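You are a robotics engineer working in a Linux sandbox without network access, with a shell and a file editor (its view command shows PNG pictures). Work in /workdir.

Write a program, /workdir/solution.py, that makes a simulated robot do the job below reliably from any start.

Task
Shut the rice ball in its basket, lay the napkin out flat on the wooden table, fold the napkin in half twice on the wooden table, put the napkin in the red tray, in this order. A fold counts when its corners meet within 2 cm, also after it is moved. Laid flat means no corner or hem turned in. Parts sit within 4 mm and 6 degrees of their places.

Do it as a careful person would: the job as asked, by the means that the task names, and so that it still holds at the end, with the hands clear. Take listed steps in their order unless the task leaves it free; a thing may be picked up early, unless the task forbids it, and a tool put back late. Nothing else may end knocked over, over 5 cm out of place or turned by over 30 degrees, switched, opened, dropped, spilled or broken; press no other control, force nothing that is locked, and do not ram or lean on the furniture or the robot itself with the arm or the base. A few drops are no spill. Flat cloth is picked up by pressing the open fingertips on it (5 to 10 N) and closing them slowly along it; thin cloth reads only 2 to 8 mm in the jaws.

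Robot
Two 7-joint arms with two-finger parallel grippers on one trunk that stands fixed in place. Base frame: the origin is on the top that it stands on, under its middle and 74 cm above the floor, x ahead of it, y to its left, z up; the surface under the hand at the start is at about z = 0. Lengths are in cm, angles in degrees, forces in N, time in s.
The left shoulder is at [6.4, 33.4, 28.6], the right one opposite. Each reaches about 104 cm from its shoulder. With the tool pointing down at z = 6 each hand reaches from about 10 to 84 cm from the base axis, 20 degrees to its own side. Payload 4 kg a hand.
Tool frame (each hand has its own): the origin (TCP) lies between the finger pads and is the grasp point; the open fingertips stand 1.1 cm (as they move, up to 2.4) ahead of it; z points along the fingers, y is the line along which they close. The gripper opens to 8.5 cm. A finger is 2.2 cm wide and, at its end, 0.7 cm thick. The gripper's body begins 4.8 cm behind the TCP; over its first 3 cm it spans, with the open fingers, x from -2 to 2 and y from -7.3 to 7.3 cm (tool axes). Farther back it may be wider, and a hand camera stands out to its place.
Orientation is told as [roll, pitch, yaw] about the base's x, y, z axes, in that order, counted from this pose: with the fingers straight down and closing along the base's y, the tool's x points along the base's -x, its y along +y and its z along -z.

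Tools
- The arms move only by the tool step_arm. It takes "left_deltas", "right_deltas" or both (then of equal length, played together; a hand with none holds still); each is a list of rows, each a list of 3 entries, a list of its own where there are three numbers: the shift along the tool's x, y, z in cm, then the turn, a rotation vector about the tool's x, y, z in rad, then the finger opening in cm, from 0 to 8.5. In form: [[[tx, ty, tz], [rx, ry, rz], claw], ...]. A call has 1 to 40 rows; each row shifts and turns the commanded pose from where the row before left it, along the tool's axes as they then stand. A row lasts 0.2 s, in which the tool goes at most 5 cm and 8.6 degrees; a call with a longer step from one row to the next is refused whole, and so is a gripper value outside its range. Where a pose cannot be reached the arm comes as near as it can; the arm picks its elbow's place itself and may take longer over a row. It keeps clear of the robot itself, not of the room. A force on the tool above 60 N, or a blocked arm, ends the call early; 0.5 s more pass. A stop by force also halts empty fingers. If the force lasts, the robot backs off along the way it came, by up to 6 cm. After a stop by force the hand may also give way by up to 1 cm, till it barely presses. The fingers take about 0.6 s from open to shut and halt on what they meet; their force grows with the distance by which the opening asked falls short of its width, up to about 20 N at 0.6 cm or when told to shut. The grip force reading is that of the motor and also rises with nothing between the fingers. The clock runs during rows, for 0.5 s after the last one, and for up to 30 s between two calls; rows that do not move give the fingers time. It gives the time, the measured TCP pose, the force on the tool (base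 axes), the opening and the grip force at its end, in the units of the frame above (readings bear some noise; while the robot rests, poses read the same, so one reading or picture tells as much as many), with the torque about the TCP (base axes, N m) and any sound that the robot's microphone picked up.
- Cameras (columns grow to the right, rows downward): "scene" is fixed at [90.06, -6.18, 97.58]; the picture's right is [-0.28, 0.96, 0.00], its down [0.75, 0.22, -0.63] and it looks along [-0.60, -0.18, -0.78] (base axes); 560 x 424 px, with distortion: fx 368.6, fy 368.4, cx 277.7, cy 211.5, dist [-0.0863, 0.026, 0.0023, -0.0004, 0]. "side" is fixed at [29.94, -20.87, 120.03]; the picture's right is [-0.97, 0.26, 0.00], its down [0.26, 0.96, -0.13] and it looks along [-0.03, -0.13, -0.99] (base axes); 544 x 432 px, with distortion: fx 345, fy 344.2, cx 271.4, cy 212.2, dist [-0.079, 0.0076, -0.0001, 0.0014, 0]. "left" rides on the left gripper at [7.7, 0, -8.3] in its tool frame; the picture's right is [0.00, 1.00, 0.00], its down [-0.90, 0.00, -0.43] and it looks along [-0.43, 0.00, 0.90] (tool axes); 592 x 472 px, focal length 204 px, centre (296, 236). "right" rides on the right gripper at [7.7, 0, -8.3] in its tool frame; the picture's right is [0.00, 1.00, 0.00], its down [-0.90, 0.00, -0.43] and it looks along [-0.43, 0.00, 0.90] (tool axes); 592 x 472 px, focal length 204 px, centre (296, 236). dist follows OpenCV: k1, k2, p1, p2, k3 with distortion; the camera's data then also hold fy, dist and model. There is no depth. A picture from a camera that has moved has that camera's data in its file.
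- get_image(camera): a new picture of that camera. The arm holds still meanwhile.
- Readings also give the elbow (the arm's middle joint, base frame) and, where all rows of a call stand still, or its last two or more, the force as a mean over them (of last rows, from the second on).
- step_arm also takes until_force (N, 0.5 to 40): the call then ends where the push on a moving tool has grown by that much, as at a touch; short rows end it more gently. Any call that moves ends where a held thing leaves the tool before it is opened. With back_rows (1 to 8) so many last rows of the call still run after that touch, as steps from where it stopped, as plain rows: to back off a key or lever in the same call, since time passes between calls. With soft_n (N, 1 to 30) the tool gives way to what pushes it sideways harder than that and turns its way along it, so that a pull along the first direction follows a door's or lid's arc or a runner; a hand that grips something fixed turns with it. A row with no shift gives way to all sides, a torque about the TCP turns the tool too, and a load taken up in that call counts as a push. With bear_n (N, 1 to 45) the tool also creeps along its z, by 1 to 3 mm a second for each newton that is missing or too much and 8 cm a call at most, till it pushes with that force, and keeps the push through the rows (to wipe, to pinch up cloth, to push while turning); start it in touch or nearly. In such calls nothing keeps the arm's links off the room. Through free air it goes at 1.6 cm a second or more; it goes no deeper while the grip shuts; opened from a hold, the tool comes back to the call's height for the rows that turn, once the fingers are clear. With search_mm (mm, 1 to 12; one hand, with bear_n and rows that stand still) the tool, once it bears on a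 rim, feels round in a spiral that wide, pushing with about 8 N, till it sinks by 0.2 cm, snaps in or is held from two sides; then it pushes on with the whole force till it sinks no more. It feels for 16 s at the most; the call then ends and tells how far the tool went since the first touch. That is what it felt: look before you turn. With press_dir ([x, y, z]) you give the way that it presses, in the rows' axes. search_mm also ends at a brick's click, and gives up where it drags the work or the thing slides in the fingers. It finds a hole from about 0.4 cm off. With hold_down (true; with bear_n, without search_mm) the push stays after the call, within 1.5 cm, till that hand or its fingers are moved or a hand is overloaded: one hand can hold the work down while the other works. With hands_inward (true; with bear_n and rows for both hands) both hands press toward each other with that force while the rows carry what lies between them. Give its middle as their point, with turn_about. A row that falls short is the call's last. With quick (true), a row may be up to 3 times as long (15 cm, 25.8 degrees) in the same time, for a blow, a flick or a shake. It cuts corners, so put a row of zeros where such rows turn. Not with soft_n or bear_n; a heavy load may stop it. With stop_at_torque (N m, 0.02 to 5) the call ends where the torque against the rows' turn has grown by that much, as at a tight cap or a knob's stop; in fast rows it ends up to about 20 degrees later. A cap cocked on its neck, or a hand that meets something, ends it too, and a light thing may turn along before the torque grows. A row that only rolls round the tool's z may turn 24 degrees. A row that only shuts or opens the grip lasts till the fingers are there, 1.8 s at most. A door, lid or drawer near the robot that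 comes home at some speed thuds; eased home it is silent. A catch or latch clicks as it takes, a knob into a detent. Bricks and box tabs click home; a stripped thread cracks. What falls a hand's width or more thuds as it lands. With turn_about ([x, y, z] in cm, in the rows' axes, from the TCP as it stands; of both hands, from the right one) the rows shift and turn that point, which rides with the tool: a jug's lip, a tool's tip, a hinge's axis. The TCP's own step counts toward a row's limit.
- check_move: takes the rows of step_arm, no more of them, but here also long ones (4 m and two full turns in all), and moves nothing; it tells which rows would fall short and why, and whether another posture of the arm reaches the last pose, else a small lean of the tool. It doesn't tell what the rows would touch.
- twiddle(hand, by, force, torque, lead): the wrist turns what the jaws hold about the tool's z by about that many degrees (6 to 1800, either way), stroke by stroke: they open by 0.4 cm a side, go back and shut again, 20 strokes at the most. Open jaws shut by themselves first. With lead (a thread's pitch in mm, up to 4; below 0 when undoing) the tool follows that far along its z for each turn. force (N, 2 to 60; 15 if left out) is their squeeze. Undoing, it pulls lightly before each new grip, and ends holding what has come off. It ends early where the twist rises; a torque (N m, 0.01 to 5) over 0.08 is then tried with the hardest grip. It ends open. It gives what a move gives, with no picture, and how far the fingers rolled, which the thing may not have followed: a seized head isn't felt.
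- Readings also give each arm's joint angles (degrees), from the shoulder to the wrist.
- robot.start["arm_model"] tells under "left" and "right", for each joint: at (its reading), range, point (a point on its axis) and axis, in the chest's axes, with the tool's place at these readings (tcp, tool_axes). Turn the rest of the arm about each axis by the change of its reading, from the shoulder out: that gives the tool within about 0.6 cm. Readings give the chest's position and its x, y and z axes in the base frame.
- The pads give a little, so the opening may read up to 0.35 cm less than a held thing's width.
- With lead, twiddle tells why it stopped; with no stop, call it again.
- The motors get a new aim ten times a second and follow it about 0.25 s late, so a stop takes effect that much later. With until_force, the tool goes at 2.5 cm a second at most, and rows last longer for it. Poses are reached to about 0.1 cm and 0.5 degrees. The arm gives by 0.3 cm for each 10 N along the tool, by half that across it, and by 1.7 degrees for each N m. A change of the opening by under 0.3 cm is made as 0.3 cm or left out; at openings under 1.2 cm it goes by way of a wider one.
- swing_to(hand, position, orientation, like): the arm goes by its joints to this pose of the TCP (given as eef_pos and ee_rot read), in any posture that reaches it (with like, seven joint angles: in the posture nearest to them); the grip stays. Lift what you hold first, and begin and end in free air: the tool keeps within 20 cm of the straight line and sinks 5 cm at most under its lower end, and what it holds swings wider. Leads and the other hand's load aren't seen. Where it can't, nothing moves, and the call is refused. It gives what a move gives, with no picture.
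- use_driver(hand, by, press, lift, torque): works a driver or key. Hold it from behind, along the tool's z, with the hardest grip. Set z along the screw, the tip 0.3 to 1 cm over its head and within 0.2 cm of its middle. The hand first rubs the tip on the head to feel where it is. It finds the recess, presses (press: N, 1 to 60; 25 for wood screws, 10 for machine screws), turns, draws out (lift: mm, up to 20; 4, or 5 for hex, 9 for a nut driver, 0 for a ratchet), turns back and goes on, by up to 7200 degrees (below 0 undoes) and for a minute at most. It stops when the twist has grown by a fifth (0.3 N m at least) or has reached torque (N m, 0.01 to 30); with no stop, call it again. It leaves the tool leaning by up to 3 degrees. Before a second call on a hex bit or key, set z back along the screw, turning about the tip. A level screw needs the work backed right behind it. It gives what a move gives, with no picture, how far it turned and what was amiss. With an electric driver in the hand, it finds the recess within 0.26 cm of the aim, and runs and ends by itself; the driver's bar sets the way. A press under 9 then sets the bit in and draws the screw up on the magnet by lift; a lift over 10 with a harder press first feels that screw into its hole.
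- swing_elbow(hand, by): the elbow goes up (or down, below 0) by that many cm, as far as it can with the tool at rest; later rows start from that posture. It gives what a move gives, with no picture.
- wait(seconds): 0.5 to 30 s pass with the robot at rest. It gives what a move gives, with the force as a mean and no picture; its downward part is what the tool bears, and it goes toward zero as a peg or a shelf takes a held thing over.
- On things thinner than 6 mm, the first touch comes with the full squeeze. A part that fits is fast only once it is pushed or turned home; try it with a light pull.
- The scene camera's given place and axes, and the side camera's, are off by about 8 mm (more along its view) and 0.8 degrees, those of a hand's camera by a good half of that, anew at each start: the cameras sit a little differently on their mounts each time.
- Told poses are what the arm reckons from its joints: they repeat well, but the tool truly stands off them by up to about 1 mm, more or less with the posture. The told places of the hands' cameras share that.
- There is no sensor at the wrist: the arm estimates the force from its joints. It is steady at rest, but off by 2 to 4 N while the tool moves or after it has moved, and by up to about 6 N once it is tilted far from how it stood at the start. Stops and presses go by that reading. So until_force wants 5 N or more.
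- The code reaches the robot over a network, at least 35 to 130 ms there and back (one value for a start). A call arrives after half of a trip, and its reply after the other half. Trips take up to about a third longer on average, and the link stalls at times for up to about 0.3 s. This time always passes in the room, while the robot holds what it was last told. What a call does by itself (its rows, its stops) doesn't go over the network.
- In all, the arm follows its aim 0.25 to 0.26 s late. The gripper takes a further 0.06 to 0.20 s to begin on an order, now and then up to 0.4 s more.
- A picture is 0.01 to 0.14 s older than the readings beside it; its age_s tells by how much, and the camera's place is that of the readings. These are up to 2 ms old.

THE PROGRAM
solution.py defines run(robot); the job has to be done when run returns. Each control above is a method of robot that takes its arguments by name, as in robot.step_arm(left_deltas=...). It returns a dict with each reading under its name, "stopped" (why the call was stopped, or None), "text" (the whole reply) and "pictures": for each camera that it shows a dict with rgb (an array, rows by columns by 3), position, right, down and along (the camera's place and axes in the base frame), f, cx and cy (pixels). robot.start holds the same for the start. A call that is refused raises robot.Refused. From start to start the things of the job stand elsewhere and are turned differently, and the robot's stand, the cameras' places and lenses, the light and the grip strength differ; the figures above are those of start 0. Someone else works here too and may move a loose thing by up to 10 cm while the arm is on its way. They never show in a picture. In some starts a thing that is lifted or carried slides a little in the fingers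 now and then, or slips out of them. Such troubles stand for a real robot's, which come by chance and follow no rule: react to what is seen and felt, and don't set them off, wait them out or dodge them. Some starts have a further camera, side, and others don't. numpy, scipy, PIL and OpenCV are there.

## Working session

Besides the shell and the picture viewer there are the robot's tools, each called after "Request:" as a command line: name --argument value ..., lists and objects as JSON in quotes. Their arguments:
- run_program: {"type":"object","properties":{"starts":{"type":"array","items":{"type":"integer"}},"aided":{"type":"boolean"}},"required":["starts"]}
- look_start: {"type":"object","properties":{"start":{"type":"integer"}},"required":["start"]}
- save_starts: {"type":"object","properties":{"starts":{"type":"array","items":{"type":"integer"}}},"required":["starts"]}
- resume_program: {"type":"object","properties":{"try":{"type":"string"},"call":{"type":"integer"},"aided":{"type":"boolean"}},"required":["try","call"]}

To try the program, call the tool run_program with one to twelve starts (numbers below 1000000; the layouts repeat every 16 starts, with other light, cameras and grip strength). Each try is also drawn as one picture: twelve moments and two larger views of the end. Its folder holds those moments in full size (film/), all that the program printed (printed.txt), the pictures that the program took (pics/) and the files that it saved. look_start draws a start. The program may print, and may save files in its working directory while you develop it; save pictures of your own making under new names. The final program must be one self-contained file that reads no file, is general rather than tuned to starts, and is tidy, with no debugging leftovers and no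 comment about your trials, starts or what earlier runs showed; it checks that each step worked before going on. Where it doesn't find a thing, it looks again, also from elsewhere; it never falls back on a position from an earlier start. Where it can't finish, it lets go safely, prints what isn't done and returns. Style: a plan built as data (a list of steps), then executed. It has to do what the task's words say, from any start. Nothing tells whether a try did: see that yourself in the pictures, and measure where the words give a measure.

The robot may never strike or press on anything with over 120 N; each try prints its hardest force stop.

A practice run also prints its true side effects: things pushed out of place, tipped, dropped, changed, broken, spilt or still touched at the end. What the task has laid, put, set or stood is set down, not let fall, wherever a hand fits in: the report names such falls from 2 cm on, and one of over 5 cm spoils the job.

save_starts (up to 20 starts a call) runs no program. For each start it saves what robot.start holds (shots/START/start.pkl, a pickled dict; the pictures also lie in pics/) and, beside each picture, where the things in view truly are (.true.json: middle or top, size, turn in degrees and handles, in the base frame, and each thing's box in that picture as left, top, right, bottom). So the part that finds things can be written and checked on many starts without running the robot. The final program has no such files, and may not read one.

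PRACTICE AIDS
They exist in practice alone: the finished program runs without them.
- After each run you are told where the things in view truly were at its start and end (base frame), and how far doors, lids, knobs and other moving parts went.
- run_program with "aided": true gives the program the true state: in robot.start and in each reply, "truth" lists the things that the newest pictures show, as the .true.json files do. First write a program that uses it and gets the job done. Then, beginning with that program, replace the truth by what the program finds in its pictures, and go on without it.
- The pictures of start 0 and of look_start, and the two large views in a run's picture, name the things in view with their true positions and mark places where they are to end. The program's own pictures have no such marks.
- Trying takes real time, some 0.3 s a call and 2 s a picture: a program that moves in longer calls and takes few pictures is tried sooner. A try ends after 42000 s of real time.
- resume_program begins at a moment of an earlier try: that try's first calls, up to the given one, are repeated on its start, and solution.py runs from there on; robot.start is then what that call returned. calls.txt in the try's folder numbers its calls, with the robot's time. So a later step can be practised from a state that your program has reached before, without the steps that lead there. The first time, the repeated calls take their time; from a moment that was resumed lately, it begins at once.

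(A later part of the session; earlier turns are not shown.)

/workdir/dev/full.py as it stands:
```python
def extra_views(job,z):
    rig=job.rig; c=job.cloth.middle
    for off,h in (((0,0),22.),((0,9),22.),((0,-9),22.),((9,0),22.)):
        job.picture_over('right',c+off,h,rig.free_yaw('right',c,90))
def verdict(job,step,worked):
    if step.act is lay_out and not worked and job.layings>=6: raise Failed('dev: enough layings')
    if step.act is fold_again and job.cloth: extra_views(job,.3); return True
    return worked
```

View /workdir/v/a.png

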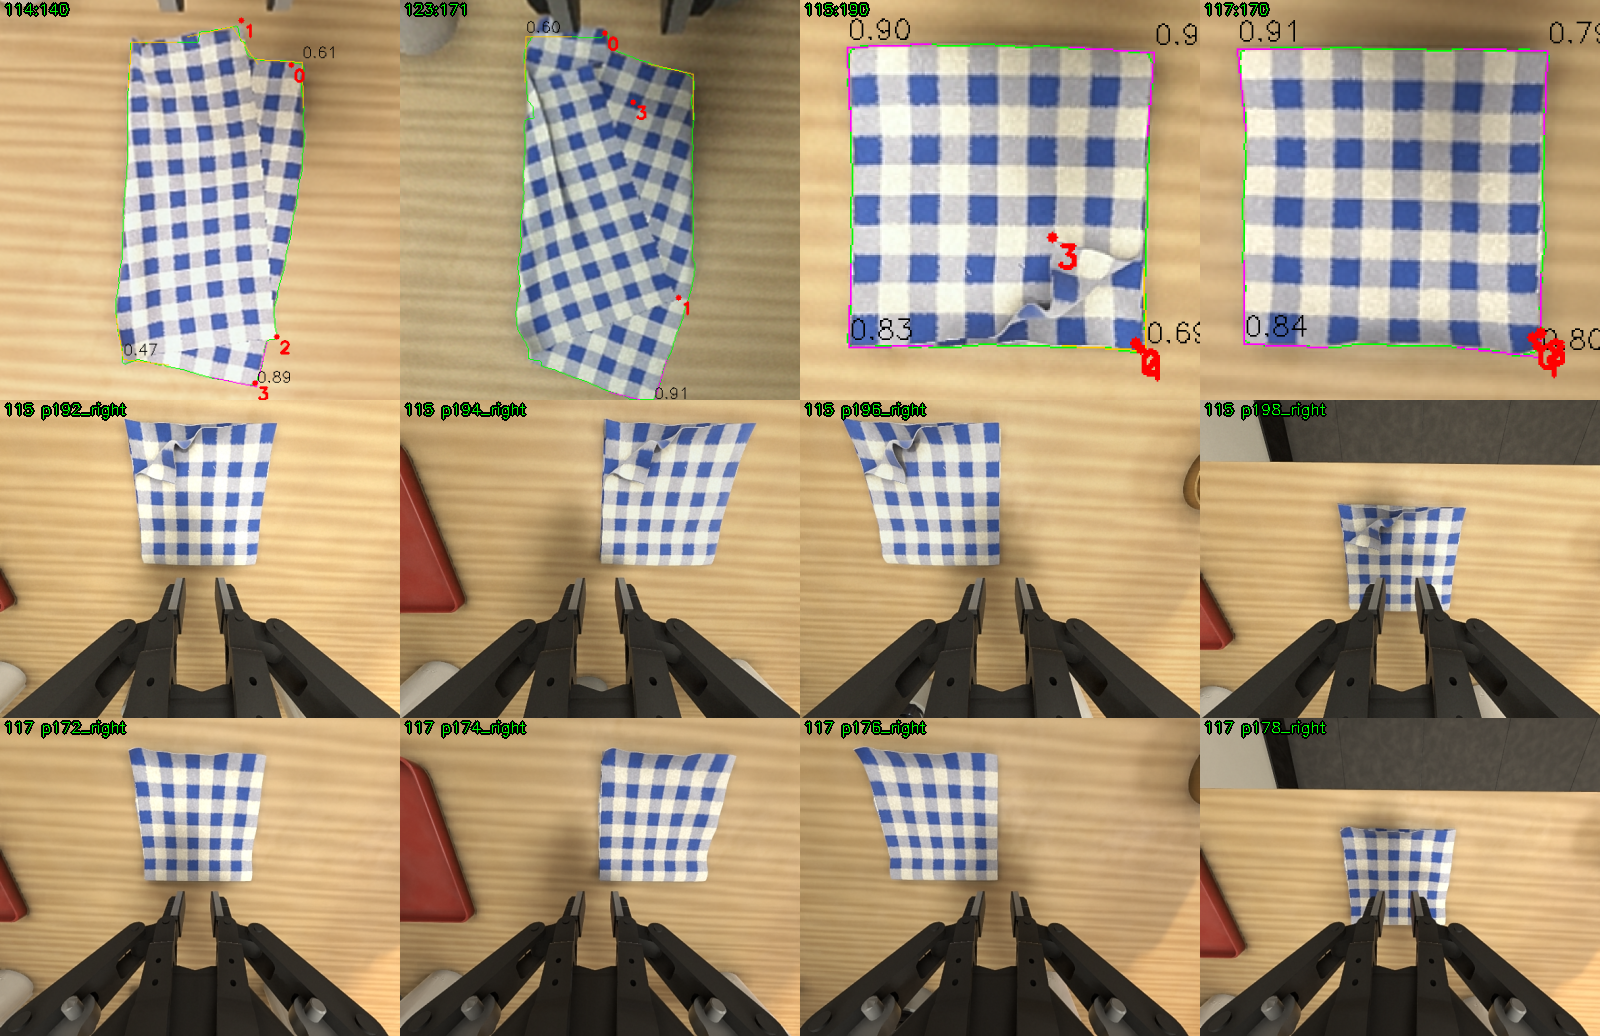

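```bash
cd /workdir; wc -l src/* dev/hooks.py dev/full.py; cat src/10_geometry.py src/20_rig.py
```

```text
   85 src/10_geometry.py
  242 src/20_rig.py
  155 src/30_views.py
  112 src/32_things_view.py
   92 src/35_cloth_view.py
   88 src/36_weave_view.py
  133 src/50_cloth_hands.py
  144 src/60_job.py
  183 src/65_basket.py
  223 src/70_flatten.py
  116 src/80_folds.py
   54 src/90_plan.py
   56 dev/hooks.py
    8 dev/full.py
 1691 total
from collections import namedtuple

import cv2
import numpy as np
from scipy.ndimage import gaussian_filter1d, maximum_filter1d
from scipy.optimize import least_squares
from scipy.spatial.transform import Rotation

# ---------------------------------------------------------------- geometry

HANDS = ("left", "right")
TOOL_DOWN = np.diag([-1.0, 1.0, -1.0])
CAMERA_ON_TOOL = np.array([7.7, 0.0, -8.3])
WRIST_TO_TCP = 31.0
SHUT_TIP = 2.45          # how far the shut fingertips stand ahead of the TCP
FINGER_WIDTH = 2.2
FINGER_THICKNESS = 0.7
FINGERTIP_EDGES = np.array([[-1.1, 0.0, 1.1], [0.96, 0.0, 1.1]])     # of the open jaws, far from the camera and near it


class Failed(Exception):
    """A step cannot be finished."""


def unit(v):
    v = np.asarray(v, float)
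    return v / (np.linalg.norm(v) + 1e-12)


def dist(a, b):
    return float(np.linalg.norm(np.asarray(a, float) - np.asarray(b, float)))


def heading(v):
    return float(np.degrees(np.arctan2(v[1], v[0])))


def toward(degrees):
    return np.array([np.cos(np.radians(degrees)), np.sin(np.radians(degrees))])


def left_of(v):
    return np.array([-v[1], v[0]])


def cross(a, b):
    return a[..., 0] * b[..., 1] - a[..., 1] * b[..., 0]


def wrap(angle, period=360.0):
    return (angle + period / 2) % period - period / 2


class Pose(namedtuple("Pose", "p yaw lean")):
    """TCP place, heading, and the fingers' lean as a level vector in degrees."""

    @property
    def axes(self):
        tip = Rotation.from_rotvec([self.lean[1], -self.lean[0], 0.0], degrees=True)
        return (tip * Rotation.from_euler("z", self.yaw, degrees=True)).as_matrix() @ TOOL_DOWN

    @property
    def camera(self):
        return self.p + self.axes @ CAMERA_ON_TOOL

    @property
    def tips(self):
        return self.p + self.axes[:, 2] * SHUT_TIP

    def shifted(self, xy=(0.0, 0.0), z=0.0):
        return self._replace(p=self.p + np.r_[xy, z])

    def at_height(self, z):
        return self._replace(p=np.r_[self.p[:2], z])


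def pose(xy, z, yaw, lean=(0.0, 0.0)):
    return Pose(np.r_[np.asarray(xy, float)[:2], z], float(yaw), np.asarray(lean, float))


def tip_pose(xy, height, yaw, lean=(0.0, 0.0)):
    """The pose that has the shut fingertips over xy, that high above the table."""
    at = pose(xy, height, yaw, lean)
    edge = FINGER_WIDTH / 2 * abs(at.axes[2, 0]) + FINGER_THICKNESS * abs(at.axes[2, 1])
    return at._replace(p=at.p - at.axes[:, 2] * SHUT_TIP + [0.0, 0.0, edge])


# ---------------------------------------------------------------- the arms

class Arm:
    """Kinematics of one arm, from the model that the robot reports."""

    def __init__(self, start, hand):
        model = start["arm_model"][hand]
        origin, frame = np.array(start["chest position"]), np.array(start["chest axes"])
        self.zero = np.array(model["at"], float)
        self.points = origin + np.array(model["point"]) @ frame
        self.axes = np.array([unit(a) for a in np.array(model["axis"]) @ frame])
        self.tcp = origin + np.array(model["tcp"]) @ frame
        self.tool = (np.array(model["tool_axes"]) @ frame).T
        self.base = self.points[0, :2]
        self.shoulder = np.r_[self.base, self.points[1, 2]]

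    def forward(self, joints):
        turn, shift = np.eye(3), np.zeros(3)
        steps = Rotation.from_rotvec(self.axes * (joints - self.zero)[:, None], degrees=True)
        for step, point in zip(steps.as_matrix(), self.points):
            shift = shift + turn @ (point - step @ point)
            turn = turn @ step
        return turn @ self.tcp + shift, turn @ self.tool

    def bearing(self, p):
        return heading(np.asarray(p)[:2] - self.base)

    def unwind(self, at):
        """The same pose, its heading counted within the range of the last joint."""
        bearing = self.bearing(at.p - at.axes[:, 2] * WRIST_TO_TCP)
        return at._replace(yaw=bearing + (at.yaw - bearing) % 360.0)

    def wrist_room(self, at):
        """Degrees left before the last joint's stop; the heading is taken as it is counted."""
        bearing = self.bearing(at.p - at.axes[:, 2] * WRIST_TO_TCP)
        return 175.0 - abs(at.yaw - bearing - 180.0)

    def cramped(self, at):
        """Whether the wrist is too near the shoulder, or the elbow swings out toward the walls behind and on the left."""
        out = at.p - at.axes[:, 2] * WRIST_TO_TCP - self.shoulder
        far, upper, fore = np.linalg.norm(out), dist(*self.points[[1, 3]]), dist(*self.points[[3, 5]])
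        rise = np.arcsin(out[2] / far) + np.arccos(np.clip((upper ** 2 + far ** 2 - fore ** 2) / (2 * upper * far), -1, 1))
        reach = upper * np.cos(rise)
        return far < 25.5 or reach < -9.0 or self.base[1] + unit(out[:2])[1] * reach > abs(self.base[1]) + 1.5

    def upright_posture(self, at):
        """Joint angles for a pose with the elbow straight above the line to the hand."""
        at = self.unwind(at)
        sense = self.axes[0, 2]
        bearing = self.bearing(at.p)
        guess = [sense * bearing, 25.0, 95.0, 0.0, 60.0, sense * (at.yaw - bearing - 180.0)]
        goal = at.axes

        def miss(free):
            p, axes = self.forward(np.insert(free, 2, 0.0))
            return np.r_[p - at.p, 20.0 * Rotation.from_matrix(axes @ goal.T).as_rotvec()]

        return np.insert(least_squares(miss, guess, max_nfev=30).x, 2, 0.0)


class Rig:
    """Moves the hands through poses in the base frame and keeps the last readings."""

    def __init__(self, robot):
        self.robot = robot
        self.state = robot.start
        self.arms = {h: Arm(robot.start, h) for h in HANDS}
        self.asked = {h: min(8.5, self.gap(h)) if self.gap(h) > 1.0 else 0.0 for h in HANDS}
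        self.mounts = {h: np.zeros(3) for h in HANDS}

    def gap(self, hand):
        return self.state[hand + "_finger_gap"]

    def force(self, hand):
        return np.array(self.state.get(hand + "_mean force", self.state[hand + "_force"]))

    def pose(self, hand):
        turn = Rotation.from_euler("xyz", self.state[hand + "_ee_rot"], degrees=True)
        down = turn.apply([0.0, 0.0, -1.0])
        lean = unit(down[:2]) * np.degrees(np.arccos(np.clip(-down[2], -1.0, 1.0)))
        level = Rotation.from_rotvec([lean[1], -lean[0], 0.0], degrees=True).inv() * turn
        at = Pose(np.array(self.state[hand + "_eef_pos"], float), heading(level.apply([1, 0, 0])), lean)
        arm = self.arms[hand]
        counted = arm.bearing(at.p) + 180.0 + arm.axes[0, 2] * self.state[hand + "_joint angles"][6]
        return at._replace(yaw=counted + wrap(at.yaw - counted))

    def picture(self, camera):
        picture = self.robot.get_image(camera=camera)["pictures"][camera]
        if camera not in HANDS: return picture  #DEV
        return dict(remounted(picture, self.mounts[camera]), gap=self.gap(camera))

    def wait(self, seconds):
        self.state = self.robot.wait(seconds=seconds)

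    def play(self, rows, **options):
        """Runs rows for one or both hands; tells whether they ran without a stop."""
        count = len(next(iter(rows.values())))
        for i in range(0, count, 40):
            part = {h + "_deltas": r[i:i + 40] for h, r in rows.items()}
            self.state = self.robot.step_arm(**part, **options)
            if self.state["stopped"]:
                return False
        return True

    def fingers(self, hands, gaps, drifts=None, **options):
        """Steps the fingers through the given openings; a hand with a drift moves that far in step with them."""
        rows = {}
        for hand in hands:
            steps = np.zeros((len(gaps), 3))
            if drifts and hand in drifts:
                shares = np.diff([self.asked[hand], *gaps]) / (gaps[-1] - self.asked[hand])
                steps = np.outer(shares, self.pose(hand).axes.T @ np.r_[drifts[hand], 0.0])
            rows[hand] = [[step.tolist(), [0.0] * 3, float(gap)] for step, gap in zip(steps, gaps)]
            self.asked[hand] = float(gaps[-1])
        return self.play(rows, **options)

    def rows(self, ways, speed):
        """Rows along waypoints, in step for all hands given and eased at both ends."""
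        knots = {h: np.array([np.r_[w.p, w.yaw, w.lean] for w in [self.pose(h), *map(self.arms[h].unwind, way)]])
                 for h, way in ways.items()}
        legs = 1e-3
        for k in knots.values():
            d = np.diff(k, axis=0)
            shift = np.linalg.norm(d[:, :3], axis=1) / speed
            turn = np.linalg.norm(d[:, 3:], axis=1) / 8.0
            legs = np.maximum(legs, np.maximum(shift, turn))
        marks = np.r_[0.0, np.cumsum(legs)]
        count = 1
        while True:
            pace = np.minimum(np.minimum(np.arange(count), np.arange(count)[::-1]) + 1, 3) / 3.0
            if pace.sum() >= marks[-1]:
                break
            count += 1
        along = np.r_[0.0, np.cumsum(pace)] / pace.sum() * marks[-1]
        rows = {}
        for hand, k in knots.items():
            line = np.array([np.interp(along, marks, column) for column in k.T]).T
            poses = [Pose(v[:3], v[3], v[4:]) for v in line]
            rows[hand] = [[(a.axes.T @ (b.p - a.p)).tolist(),
                           Rotation.from_matrix(a.axes.T @ b.axes).as_rotvec().tolist(),
                           self.asked[hand]] for a, b in zip(poses, poses[1:])]
        return rows

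    def arrived(self, hand, goal):
        now = self.pose(hand)
        return dist(now.p, goal.p) < 1.0 and np.trace(now.axes.T @ goal.axes) > 2.99

    def sweep(self, ways, speed=4.0, gap=None, **options):
        """Moves through waypoints (speed in cm a row); tells whether the hands arrived."""
        if gap is not None:
            self.asked.update({h: float(gap) for h in ways})
        self.play(self.rows(ways, speed), **options)
        return all(self.arrived(h, way[-1]) for h, way in ways.items())

    def go(self, hand, *way, **options):
        return self.sweep({hand: way}, **options)

    def elbow_sag(self, hand):
        """How far the elbow stands off the upright plane through shoulder and wrist."""
        arm, now = self.arms[hand], self.pose(hand)
        out = unit((now.p - now.axes[:, 2] * WRIST_TO_TCP)[:2] - arm.base)
        return abs(cross(out, np.array(self.state[hand + "_elbow"][:2]) - arm.base))

    def raise_elbow(self, hand):
        if self.elbow_sag(hand) > 7.0:
            self.state = self.robot.swing_elbow(hand=hand, by=20.0)

    def plain_way(self, hand, goal):
        """Whether the hand can go straight to the pose with no risk of the elbow drifting aside."""
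        arm, now = self.arms[hand], self.pose(hand)
        swing = wrap(arm.bearing(goal.p) - arm.bearing(now.p))
        return abs(swing) < 60.0 and abs(goal.yaw - now.yaw - swing) < 100.0 and self.elbow_sag(hand) < 8.0

    def travel(self, hand, goal, gap=None, over=14.0):
        """Takes an empty hand to a pose through free air, with its elbow upright."""
        arm, now = self.arms[hand], self.pose(hand)
        goal = arm.unwind(goal)
        top = goal.at_height(max(goal.p[2], over))
        way = [now.at_height(over)] if now.p[2] < over - 1.0 else []
        if not self.plain_way(hand, goal):
            if way:
                self.go(hand, *way)
            way = []
            turn = Rotation.from_matrix(top.axes @ TOOL_DOWN).as_euler("xyz", degrees=True)
            try:
                self.state = self.robot.swing_to(hand=hand, position=top.p.tolist(), orientation=turn.tolist(),
                                                 like=arm.upright_posture(top).tolist())
            except self.robot.Refused:
                self.raise_elbow(hand)
        return self.go(hand, *way, top, goal, speed=4.8, gap=gap)

    def travel_all(self, goals, gap=None, over=10.0):
        """Takes empty hands to their poses: together where the way is plain, else one after the other."""
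        goals = {h: self.arms[h].unwind(g) for h, g in goals.items()}
        if len(goals) > 1 and all(self.plain_way(h, g) for h, g in goals.items()):
            ways = {h: [at.at_height(max(over, at.p[2])) for at in (self.pose(h), g)] + [g] for h, g in goals.items()}
            if self.sweep(ways, 4.8, gap=gap):
                return True
        return all([self.travel(h, g, gap=gap, over=over) for h, g in goals.items()])

    def rise(self, hands, by=9.0):
        self.sweep({h: [self.pose(h).shifted(z=by)] for h in hands})

    def pick_yaw(self, hand, xy, yaw, turn=0.0, later=()):
        """The heading or its opposite, whichever leaves the wrist room, also after a turn at the later places."""
        arm, now = self.arms[hand], self.pose(hand).yaw

        def worth(choice):
            first = arm.unwind(pose(xy, 5.0, choice))
            rooms = [arm.wrist_room(at) for at in [first] + [pose(place, 5.0, first.yaw + turn) for place in later]]
            return min(*rooms, 45.0) - 0.05 * abs(first.yaw - now), first.yaw

        return max(worth(yaw), worth(yaw + 180.0))[1]

    def reachable(self, hand, xy, height, yaw, level=True):
        """A fingertip pose that leans, if need be, to keep the wrist off the arm's own column.

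        With level, it leans only so that both open fingertips stay equally high; else the fingers point backward.
        """
        arm = self.arms[hand]
        way = toward(yaw) * np.sign((arm.base - np.asarray(xy)[:2]) @ toward(yaw)) if level else toward(180.0)
        for lean in range(0, 31, 2):
            at = tip_pose(xy, height, yaw, way * lean)
            if not arm.cramped(at):
                break
        return at

    def free_yaw(self, hand, xy, multiple=1):
        """The heading nearest to the present one that leaves the wrist room over xy."""
        arm, now = self.arms[hand], self.pose(hand).yaw
        free = [yaw for yaw in range(-180, 541, multiple) if arm.wrist_room(pose(xy, 5.0, yaw)) > 35.0]
        return min(free, key=lambda yaw: abs(yaw - now))

    def look_pose(self, hand, xy, height, yaw=None, lean=5.0):
        """The pose that has the hand's camera at that height over xy, or as little beyond it as the arm needs."""
        arm, yaw = self.arms[hand], self.free_yaw(hand, xy) if yaw is None else yaw
        at = pose(xy, height, yaw, -lean * toward(yaw))
        at = at._replace(p=at.p - at.axes @ CAMERA_ON_TOOL)
        further = [at.shifted(step * unit(xy - arm.base + (5.0, 0.0))) for step in range(25)]
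        return next((at for at in further if not arm.cramped(at)), further[0])
```

```bash
cd /workdir; cat src/30_views.py src/35_cloth_view.py src/36_weave_view.py
```

```text
# ---------------------------------------------------------------- pictures

def camera_axes(picture):
    return np.array([picture["right"], picture["down"], picture["along"]], float)


def project(picture, points):
    """Pixels of points in the base frame."""
    q = (np.asarray(points, float) - picture["position"]) @ camera_axes(picture).T
    depth = np.maximum(q[..., 2], 1e-3)
    x, y = q[..., 0] / depth, q[..., 1] / depth
    if "dist" in picture:
        k1, k2, p1, p2, k3 = picture["dist"]
        r2 = np.minimum(x * x + y * y, 2.0)
        k = 1 + r2 * (k1 + r2 * (k2 + r2 * k3))
        x, y = (x * k + 2 * p1 * x * y + p2 * (r2 + 2 * x * x),
                y * k + p1 * (r2 + 2 * y * y) + 2 * p2 * x * y)
    return np.stack([picture["f"] * x + picture["cx"],
                     picture.get("fy", picture["f"]) * y + picture["cy"]], -1)


def remounted(picture, shift):
    """The picture with its camera shifted in the camera's own axes."""
    return dict(picture, position=picture["position"] + shift @ camera_axes(picture))


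def mount_error(picture, at, gap):
    """How far a hand camera truly stands off its told place, in its own axes.

    It is read from the dark shapes of the wide open fingertips in front of bare wood.
    """
    left, top = int(picture["cx"]) - 120, int(picture["cy"]) + 10
    light = cv2.resize(picture["rgb"][top:top + 70, left:left + 240].mean(-1), None, fx=4, fy=4,
                       interpolation=cv2.INTER_CUBIC)
    parts = cv2.connectedComponents((light < 0.7 * np.median(light[:, 320:640])).astype(np.uint8))[1]
    columns, rows = [], []
    for foot, inner in ((parts[-1, :300], np.max), (parts[-1, -300:], np.min)):
        if not foot.any():
            return None
        down, across = np.nonzero(parts == np.bincount(foot[foot > 0]).argmax())
        columns.append((inner(across) / 4 + left - picture["cx"]) / picture["f"])
        rows.append((down.min() / 4 + top - picture["cy"]) / picture["f"])
    if not 0.55 < columns[1] - columns[0] < 0.85 or abs(rows[1] - rows[0]) > 0.015:
        return None
    far, near = (at.p + FINGERTIP_EDGES @ at.axes.T - picture["position"]) @ camera_axes(picture).T
    ahead = far[2] - gap / (columns[1] - columns[0])
    return np.array([far[0] - np.mean(columns) * (far[2] - ahead), near[1] - np.mean(rows) * (near[2] - ahead), ahead])


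def behind_gripper(picture, pixels):
    """Whether the hand's own fingers or body cover these pixels of its camera."""
    out = abs(pixels[..., 0] - picture["cx"]) / picture["f"] - picture["gap"] / 24.6
    down = (pixels[..., 1] - picture["cy"]) / picture["f"] - 0.05 - 0.007 * picture["gap"]
    return (down > 0.35) | ((down > 0.0) & (out > -0.05 - 0.2 * down) & (out < 0.18 + 1.5 * down))


def sample(image, pixels):
    pixels = np.asarray(pixels, np.float32)
    flat = pixels.reshape(-1, pixels.shape[-2], 2) if pixels.ndim > 2 else pixels.reshape(1, -1, 2)
    values = cv2.remap(image, flat[..., 0], flat[..., 1], cv2.INTER_LINEAR, borderMode=cv2.BORDER_REPLICATE)
    return values.reshape(pixels.shape[:-1] + image.shape[2:])


class TopView:
    """A picture redrawn as seen from straight above, for what lies at one height."""

    def __init__(self, picture, centre, half, z=0.1, step=0.1):
        self.picture, self.step = picture, step
        self.origin = np.asarray(centre, float)[:2] - half
        rows, columns = np.mgrid[0:int(2 * half / step), 0:int(2 * half / step)]
        self.grid = self.origin + np.stack([rows, columns], -1) * step
        pixels = project(picture, np.dstack([self.grid, np.full(rows.shape, z)])).astype(np.float32)
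        height, width = picture["rgb"].shape[:2]
        self.seen = ((pixels > 0) & (pixels < [width - 1, height - 1])).all(-1) & ~behind_gripper(picture, pixels)
        self.rgb = cv2.remap(picture["rgb"], pixels[..., 0], pixels[..., 1], cv2.INTER_CUBIC,
                             borderMode=cv2.BORDER_REPLICATE)
        smooth = cv2.GaussianBlur(self.rgb.astype(np.float32), (0, 0), 1.0) + 6.0
        self.light = smooth.mean(-1)
        self.warmth = np.log(smooth[..., 0] / smooth[..., 2])
        self.redness = np.log(smooth[..., 0] / smooth[..., 1])

    def place(self, pixels):
        return self.origin + np.asarray(pixels, float)[..., ::-1] * self.step

    def pixels(self, places):
        return ((np.asarray(places, float)[..., :2] - self.origin) / self.step)[..., ::-1]

    def at(self, image, places):
        return sample(image.astype(np.float32), self.pixels(places))

    def morph(self, mask, operation, radius):
        disc = cv2.getStructuringElement(cv2.MORPH_ELLIPSE, (2 * max(1, round(radius / self.step)) + 1,) * 2)
        return cv2.morphologyEx(mask.astype(np.uint8), operation, disc) > 0

    def distance_from(self, mask):
        return cv2.distanceTransform((~mask).astype(np.uint8), cv2.DIST_L2, 5) * self.step

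    def band(self, inner, outer):
        """A kernel that averages over a ring, and the angle of each of its cells."""
        reach = int(outer / self.step) + 1
        x, y = np.mgrid[-reach:reach + 1, -reach:reach + 1] * self.step
        weight = np.clip(np.minimum(np.hypot(x, y) - inner, outer - np.hypot(x, y)) / self.step + 0.5, 0, 1)
        return weight / weight.sum(), np.arctan2(y, x)

    def mean(self, image, inner, outer):
        return cv2.filter2D(image.astype(np.float32), -1, self.band(inner, outer)[0])

    def roundness(self, inner, outer):
        """From -1 to 1, how well the edges in a ring around each place run along that ring."""
        slopes = np.array([np.gradient(layer, self.step) for layer in (np.log(self.light), self.warmth)])
        xx, yy, xy = ((slopes[:, i] * slopes[:, k]).sum(0) for i, k in ((0, 0), (1, 1), (0, 1)))
        weight, angle = self.band(inner, outer)
        power = (xx + yy + 0.05) / np.maximum(self.seen, 1e-6)
        return (cv2.filter2D((xx - yy) / power, -1, weight * np.cos(2 * angle))
                + cv2.filter2D(2 * xy / power, -1, weight * np.sin(2 * angle)))

    def peak(self, score, least):
        """The middle of the highest hill of the score, if it is that high."""
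        if score.max() < least:
            return None
        top = self.grid.reshape(-1, 2)[score.argmax()]
        weight = np.maximum(score - 0.8 * score.max(), 0) * (np.linalg.norm(self.grid - top, axis=-1) < 0.8)
        return (self.grid * weight[..., None]).sum((0, 1)) / weight.sum()

    def outline(self, mask):
        """The border of the mask's largest part, anticlockwise, a point every millimetre."""
        contours = cv2.findContours(mask.astype(np.uint8), cv2.RETR_EXTERNAL, cv2.CHAIN_APPROX_NONE)[0]
        points = self.place(max(contours, key=cv2.contourArea)[:, 0])
        if cross(points, np.roll(points, -1, 0)).sum() < 0:
            points = points[::-1]
        points = gaussian_filter1d(points, 1.5, axis=0, mode="wrap")
        points = np.vstack([points, points[:1]])
        run = np.r_[0.0, np.cumsum(np.linalg.norm(np.diff(points, axis=0), axis=1))]
        marks = np.arange(0.0, run[-1], 0.1)
        return np.c_[np.interp(marks, run, points[:, 0]), np.interp(marks, run, points[:, 1])]


def filled_part(mask, weights):
    """The connected part of the mask that holds most of the weights, holes filled."""
    count, labels = cv2.connectedComponents(mask.astype(np.uint8))
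    part = np.zeros(mask.shape, np.uint8)
    if count > 1:
        best = 1 + np.argmax(np.bincount(labels.ravel(), weights.ravel(), count)[1:])
        contours = cv2.findContours((labels == best).astype(np.uint8), cv2.RETR_EXTERNAL, cv2.CHAIN_APPROX_NONE)[0]
        cv2.drawContours(part, contours, -1, 1, -1)
    return part > 0


def fit_line(points):
    """A point on the line through the points, and its direction from first to last."""
    middle = points.mean(0)
    way = np.linalg.svd(points - middle, full_matrices=False)[2][0]
    return middle, way if way @ (points[-1] - points[0]) > 0 else -way


# ---------------------------------------------------------------- seeing the napkin

NAPKIN = 35.0            # side of the napkin
CHECK = NAPKIN / 20      # side of one of its checks

# u and v run along the two edges; match tells how well the checks fit a true corner that lies
# flat, and blue which of the two edges has a blue stripe along it.
Corner = namedtuple("Corner", "tip u v match blue")


class Cloth:
    """The napkin as one top view shows it."""

    def __init__(self, view, mask):
        self.view, self.mask = view, mask
        self.outline = view.outline(mask)
        self.area = mask.sum() * view.step ** 2
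        self.middle = view.grid[mask].mean(0)
        self.depth = view.distance_from(~mask)
        self.corners = sorted(self.find_corners(), key=lambda c: -c.match)

    @classmethod
    def find(cls, view, allowed, least):
        """The blue checks and the pale ones among them, told from the wood by their colour."""
        usable = view.seen & allowed
        lit = usable & (view.light > 45)
        if lit.sum() < 500:
            return None
        wood = np.percentile(view.warmth[lit], 85)
        blue = view.morph(usable & (view.warmth < wood - 0.95) & (view.rgb[..., 2] > 45), cv2.MORPH_OPEN, 0.2)
        if blue.sum() * view.step ** 2 < least / 5:
            return None
        away = view.distance_from(blue)
        core = view.morph(blue, cv2.MORPH_CLOSE, 2.0)
        white = np.percentile(view.warmth[core], 85)
        around = (lit & (away > 3.5) & (away < 8.0) & (abs(view.warmth - wood) < 0.3)).astype(np.float32)
        window = (int(20 / view.step),) * 2
        local = (cv2.blur(view.warmth * around, window) + 1e-3 * wood) / (cv2.blur(around, window) + 1e-3)
        bright = view.light > 0.3 * np.percentile(view.light[core], 85)
        pale = usable & (view.warmth < (white + local) / 2) & (away < 3.2) & (bright | core)
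        mask = filled_part(view.morph(pale, cv2.MORPH_OPEN, 0.2), blue)
        return cls(view, mask) if mask.sum() * view.step ** 2 > least else None

    def inside(self, places):
        """How far inside the outline the places lie."""
        return self.view.at(self.depth, places)

    def weave(self, tip, u, v, size=5.2):
        """How well the checks fit those of a corner at tip, and which edges are blue."""
        a, b = np.meshgrid(*[np.arange(0.3, size, 0.2)] * 2, indexing="ij")
        seen = -self.view.at(self.view.warmth, tip + a[..., None] * u + b[..., None] * v)
        seen = unit(seen - seen.mean())
        fits = []
        for blue in ((0, 0), (0, 1), (1, 0), (1, 1)):
            p, q = (b // CHECK + blue[0]) % 2, (a // CHECK + blue[1]) % 2
            model = 0.25 * (p + q) + 0.5 * p * q
            fits.append((float((unit(model - model.mean()) * seen).sum()), blue))
        return max(fits)

    def find_corners(self):
        line, count = self.outline, len(self.outline)
        ahead, behind = np.roll(line, -25, 0) - line, line - np.roll(line, 25, 0)
        turn = np.degrees(np.arctan2(cross(behind, ahead), (behind * ahead).sum(1)))
        for i in np.flatnonzero((turn > 45) & (turn == maximum_filter1d(turn, 31, mode="wrap"))):
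            a, u = fit_line(line[(i + np.arange(6, 50)) % count])
            b, v = fit_line(line[(i - np.arange(6, 50)) % count])
            angle = np.degrees(np.arctan2(cross(u, v), u @ v))
            if 25 < angle < 140:
                tip = a + u * cross(b - a, v) / cross(u, v)
                tip = tip if dist(tip, line[i]) < 1.0 else line[i]
                match, blue = self.weave(tip, u, v)
                yield Corner(tip, u, v, match - max(0.0, abs(angle - 90) - 28) / 100, blue)

    def quad(self):
        """The four points of the outline that span the most, anticlockwise."""
        points = self.outline[::2]
        hull = points[np.sort(cv2.convexHull(points.astype(np.float32), returnPoints=False)[:, 0])]
        across = hull[None] - hull[:, None]
        sides = cross(across[:, :, None], across[:, None, :])
        i, k = np.unravel_index(np.argmax(sides.max(2) - sides.min(2)), sides.shape[:2])
        return hull[[i, sides[i, k].argmin(), k, sides[i, k].argmax()]]

    def ends(self):
        """The rear and the front pair of those four points, the left one of each first."""
        corners = sorted(self.quad(), key=lambda p: p[0])
        return [np.array(sorted(pair, key=lambda p: -p[1])) for pair in (corners[:2], corners[2:])]

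    def corner_at(self, point, within=1.5):
        near = [c for c in self.corners if dist(c.tip, point) < within]
        return near[0] if near else None


class Weave:
    """The lattice of blue checks on the napkin's top layer; it maps the table to the cloth and back.

    Cloth coordinates are in cm, the first running roughly along x and the second along y.
    """

    def __init__(self, cloth):
        self.cloth = cloth
        view = cloth.view
        blue = (view.warmth < np.mean(np.percentile(view.warmth[cloth.mask], [10, 50]))) & cloth.mask
        _, _, stats, middles = cv2.connectedComponentsWithStats(view.morph(blue, cv2.MORPH_OPEN, 0.3).astype(np.uint8))
        size = stats[:, cv2.CC_STAT_AREA] * (view.step / CHECK) ** 2
        self.places, self.marks = self.chain(view.place(middles[(size > 0.4) & (size < 1.5)]))

    @staticmethod
    def chain(spots):
        """Numbers the spots from the middle outward, each by its step from a neighbour."""
        steps = (spots[:, None] - spots[None]).reshape(-1, 2) @ [1.0, 1.0j]
        steps = steps[abs(abs(steps) - 2 * CHECK) < 0.5]
        if len(steps) < 8:
            return np.zeros((0, 2)), np.zeros((0, 2))
        first = toward(np.degrees(np.angle((steps ** 4).sum())) / 4)
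        frame = 2 * CHECK * np.array([first, left_of(first)])
        found = {(0, 0): int(np.linalg.norm(spots - spots.mean(0), axis=1).argmin())}
        queue = [(0, 0)]
        for i, k in queue:
            for step in ((1, 0), (0, 1), (-1, 0), (0, -1)):
                cell = (i + step[0], k + step[1])
                off = np.linalg.norm(spots - spots[found[i, k]] - step @ frame, axis=1)
                if cell not in found and off.min() < 0.9 and off.argmin() not in found.values():
                    found[cell] = int(off.argmin())
                    queue.append(cell)
        return spots[list(found.values())], 2 * CHECK * np.array(list(found), float)

    @staticmethod
    def carry(points, source, target):
        """Maps points by the affine map that fits the pairs nearest to each."""
        offset = source[None] - np.atleast_2d(points)[:, None]
        far = (offset ** 2).sum(-1)
        weight = np.exp((far.min(1, keepdims=True) - far) / 18.0) + 1e-4
        design = np.concatenate([np.ones(far.shape + (1,)), offset], -1)
        weighted = (design * weight[..., None]).transpose(0, 2, 1)
        fit = np.linalg.solve(weighted @ design + 1e-6 * np.eye(3), weighted @ target)
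        return fit[:, 0].reshape(np.shape(points))

    def on_table(self, marks):
        return self.carry(marks, self.marks, self.places)

    def on_cloth(self, places):
        return self.carry(places, self.places, self.marks)

    def spread_out(self):
        """Whether all of the napkin shows: every blue check, and every corner and hem around them."""
        if len(self.marks) < 90 or not np.allclose(np.ptp(self.marks, axis=0), NAPKIN - 2 * CHECK):
            return False
        low = self.marks.min(0) - CHECK / 2
        seen = np.percentile(self.on_cloth(self.cloth.outline[::3]), [10, 90], axis=0).mean(0)
        middle = low + NAPKIN / 2 - CHECK * (seen < low + (NAPKIN - CHECK) / 2)
        reach = NAPKIN / 2 - 0.6
        hem = np.c_[np.linspace(-reach, reach, 21), np.full(21, reach)]
        border = np.vstack([hem, -hem, hem[:, ::-1], -hem[:, ::-1]])
        return bool(self.cloth.inside(self.on_table(middle + border)).min() > 0.0)

    def middle_line(self, inset):
        """The ends of the line between two rows of checks that halves the napkin, the rear one first."""
        outline = self.on_cloth(self.cloth.outline[::3])
        across = (np.round(np.percentile(outline[:, 1], [8, 92]).mean() / CHECK - 0.5) + 0.5) * CHECK
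        along = outline[abs(outline[:, 1] - across) < 2.5, 0]
        return self.on_table(np.array([[along.min() + inset, across], [along.max() - inset, across]]))


def crease_offset(picture, at, nearest):
    """The step from the jaws' middle to the border between two rows of checks.

    The checks are read on both sides of the jaws, from nearest outward, so that it
    works over the flat cloth and on a ridge that has been pinched up alike.
    """
    view = TopView(picture, at.tips, 7.0, step=0.05)
    across = unit(at.axes[:2, 1])
    strip = at.tips[:2] - np.outer(np.arange(0.0, 1.2, 0.1), toward(at.yaw))
    waves = 1.0
    for side in (1, -1):
        steps = side * (nearest + np.arange(0.025, 2 * CHECK, 0.05))
        shade = view.at(view.warmth, strip[:, None] + np.outer(steps, across)).mean(0)
        waves = waves * (shade @ np.exp(1j * np.pi * steps / CHECK))
    return across * np.angle(-waves) * CHECK / (2 * np.pi)
```

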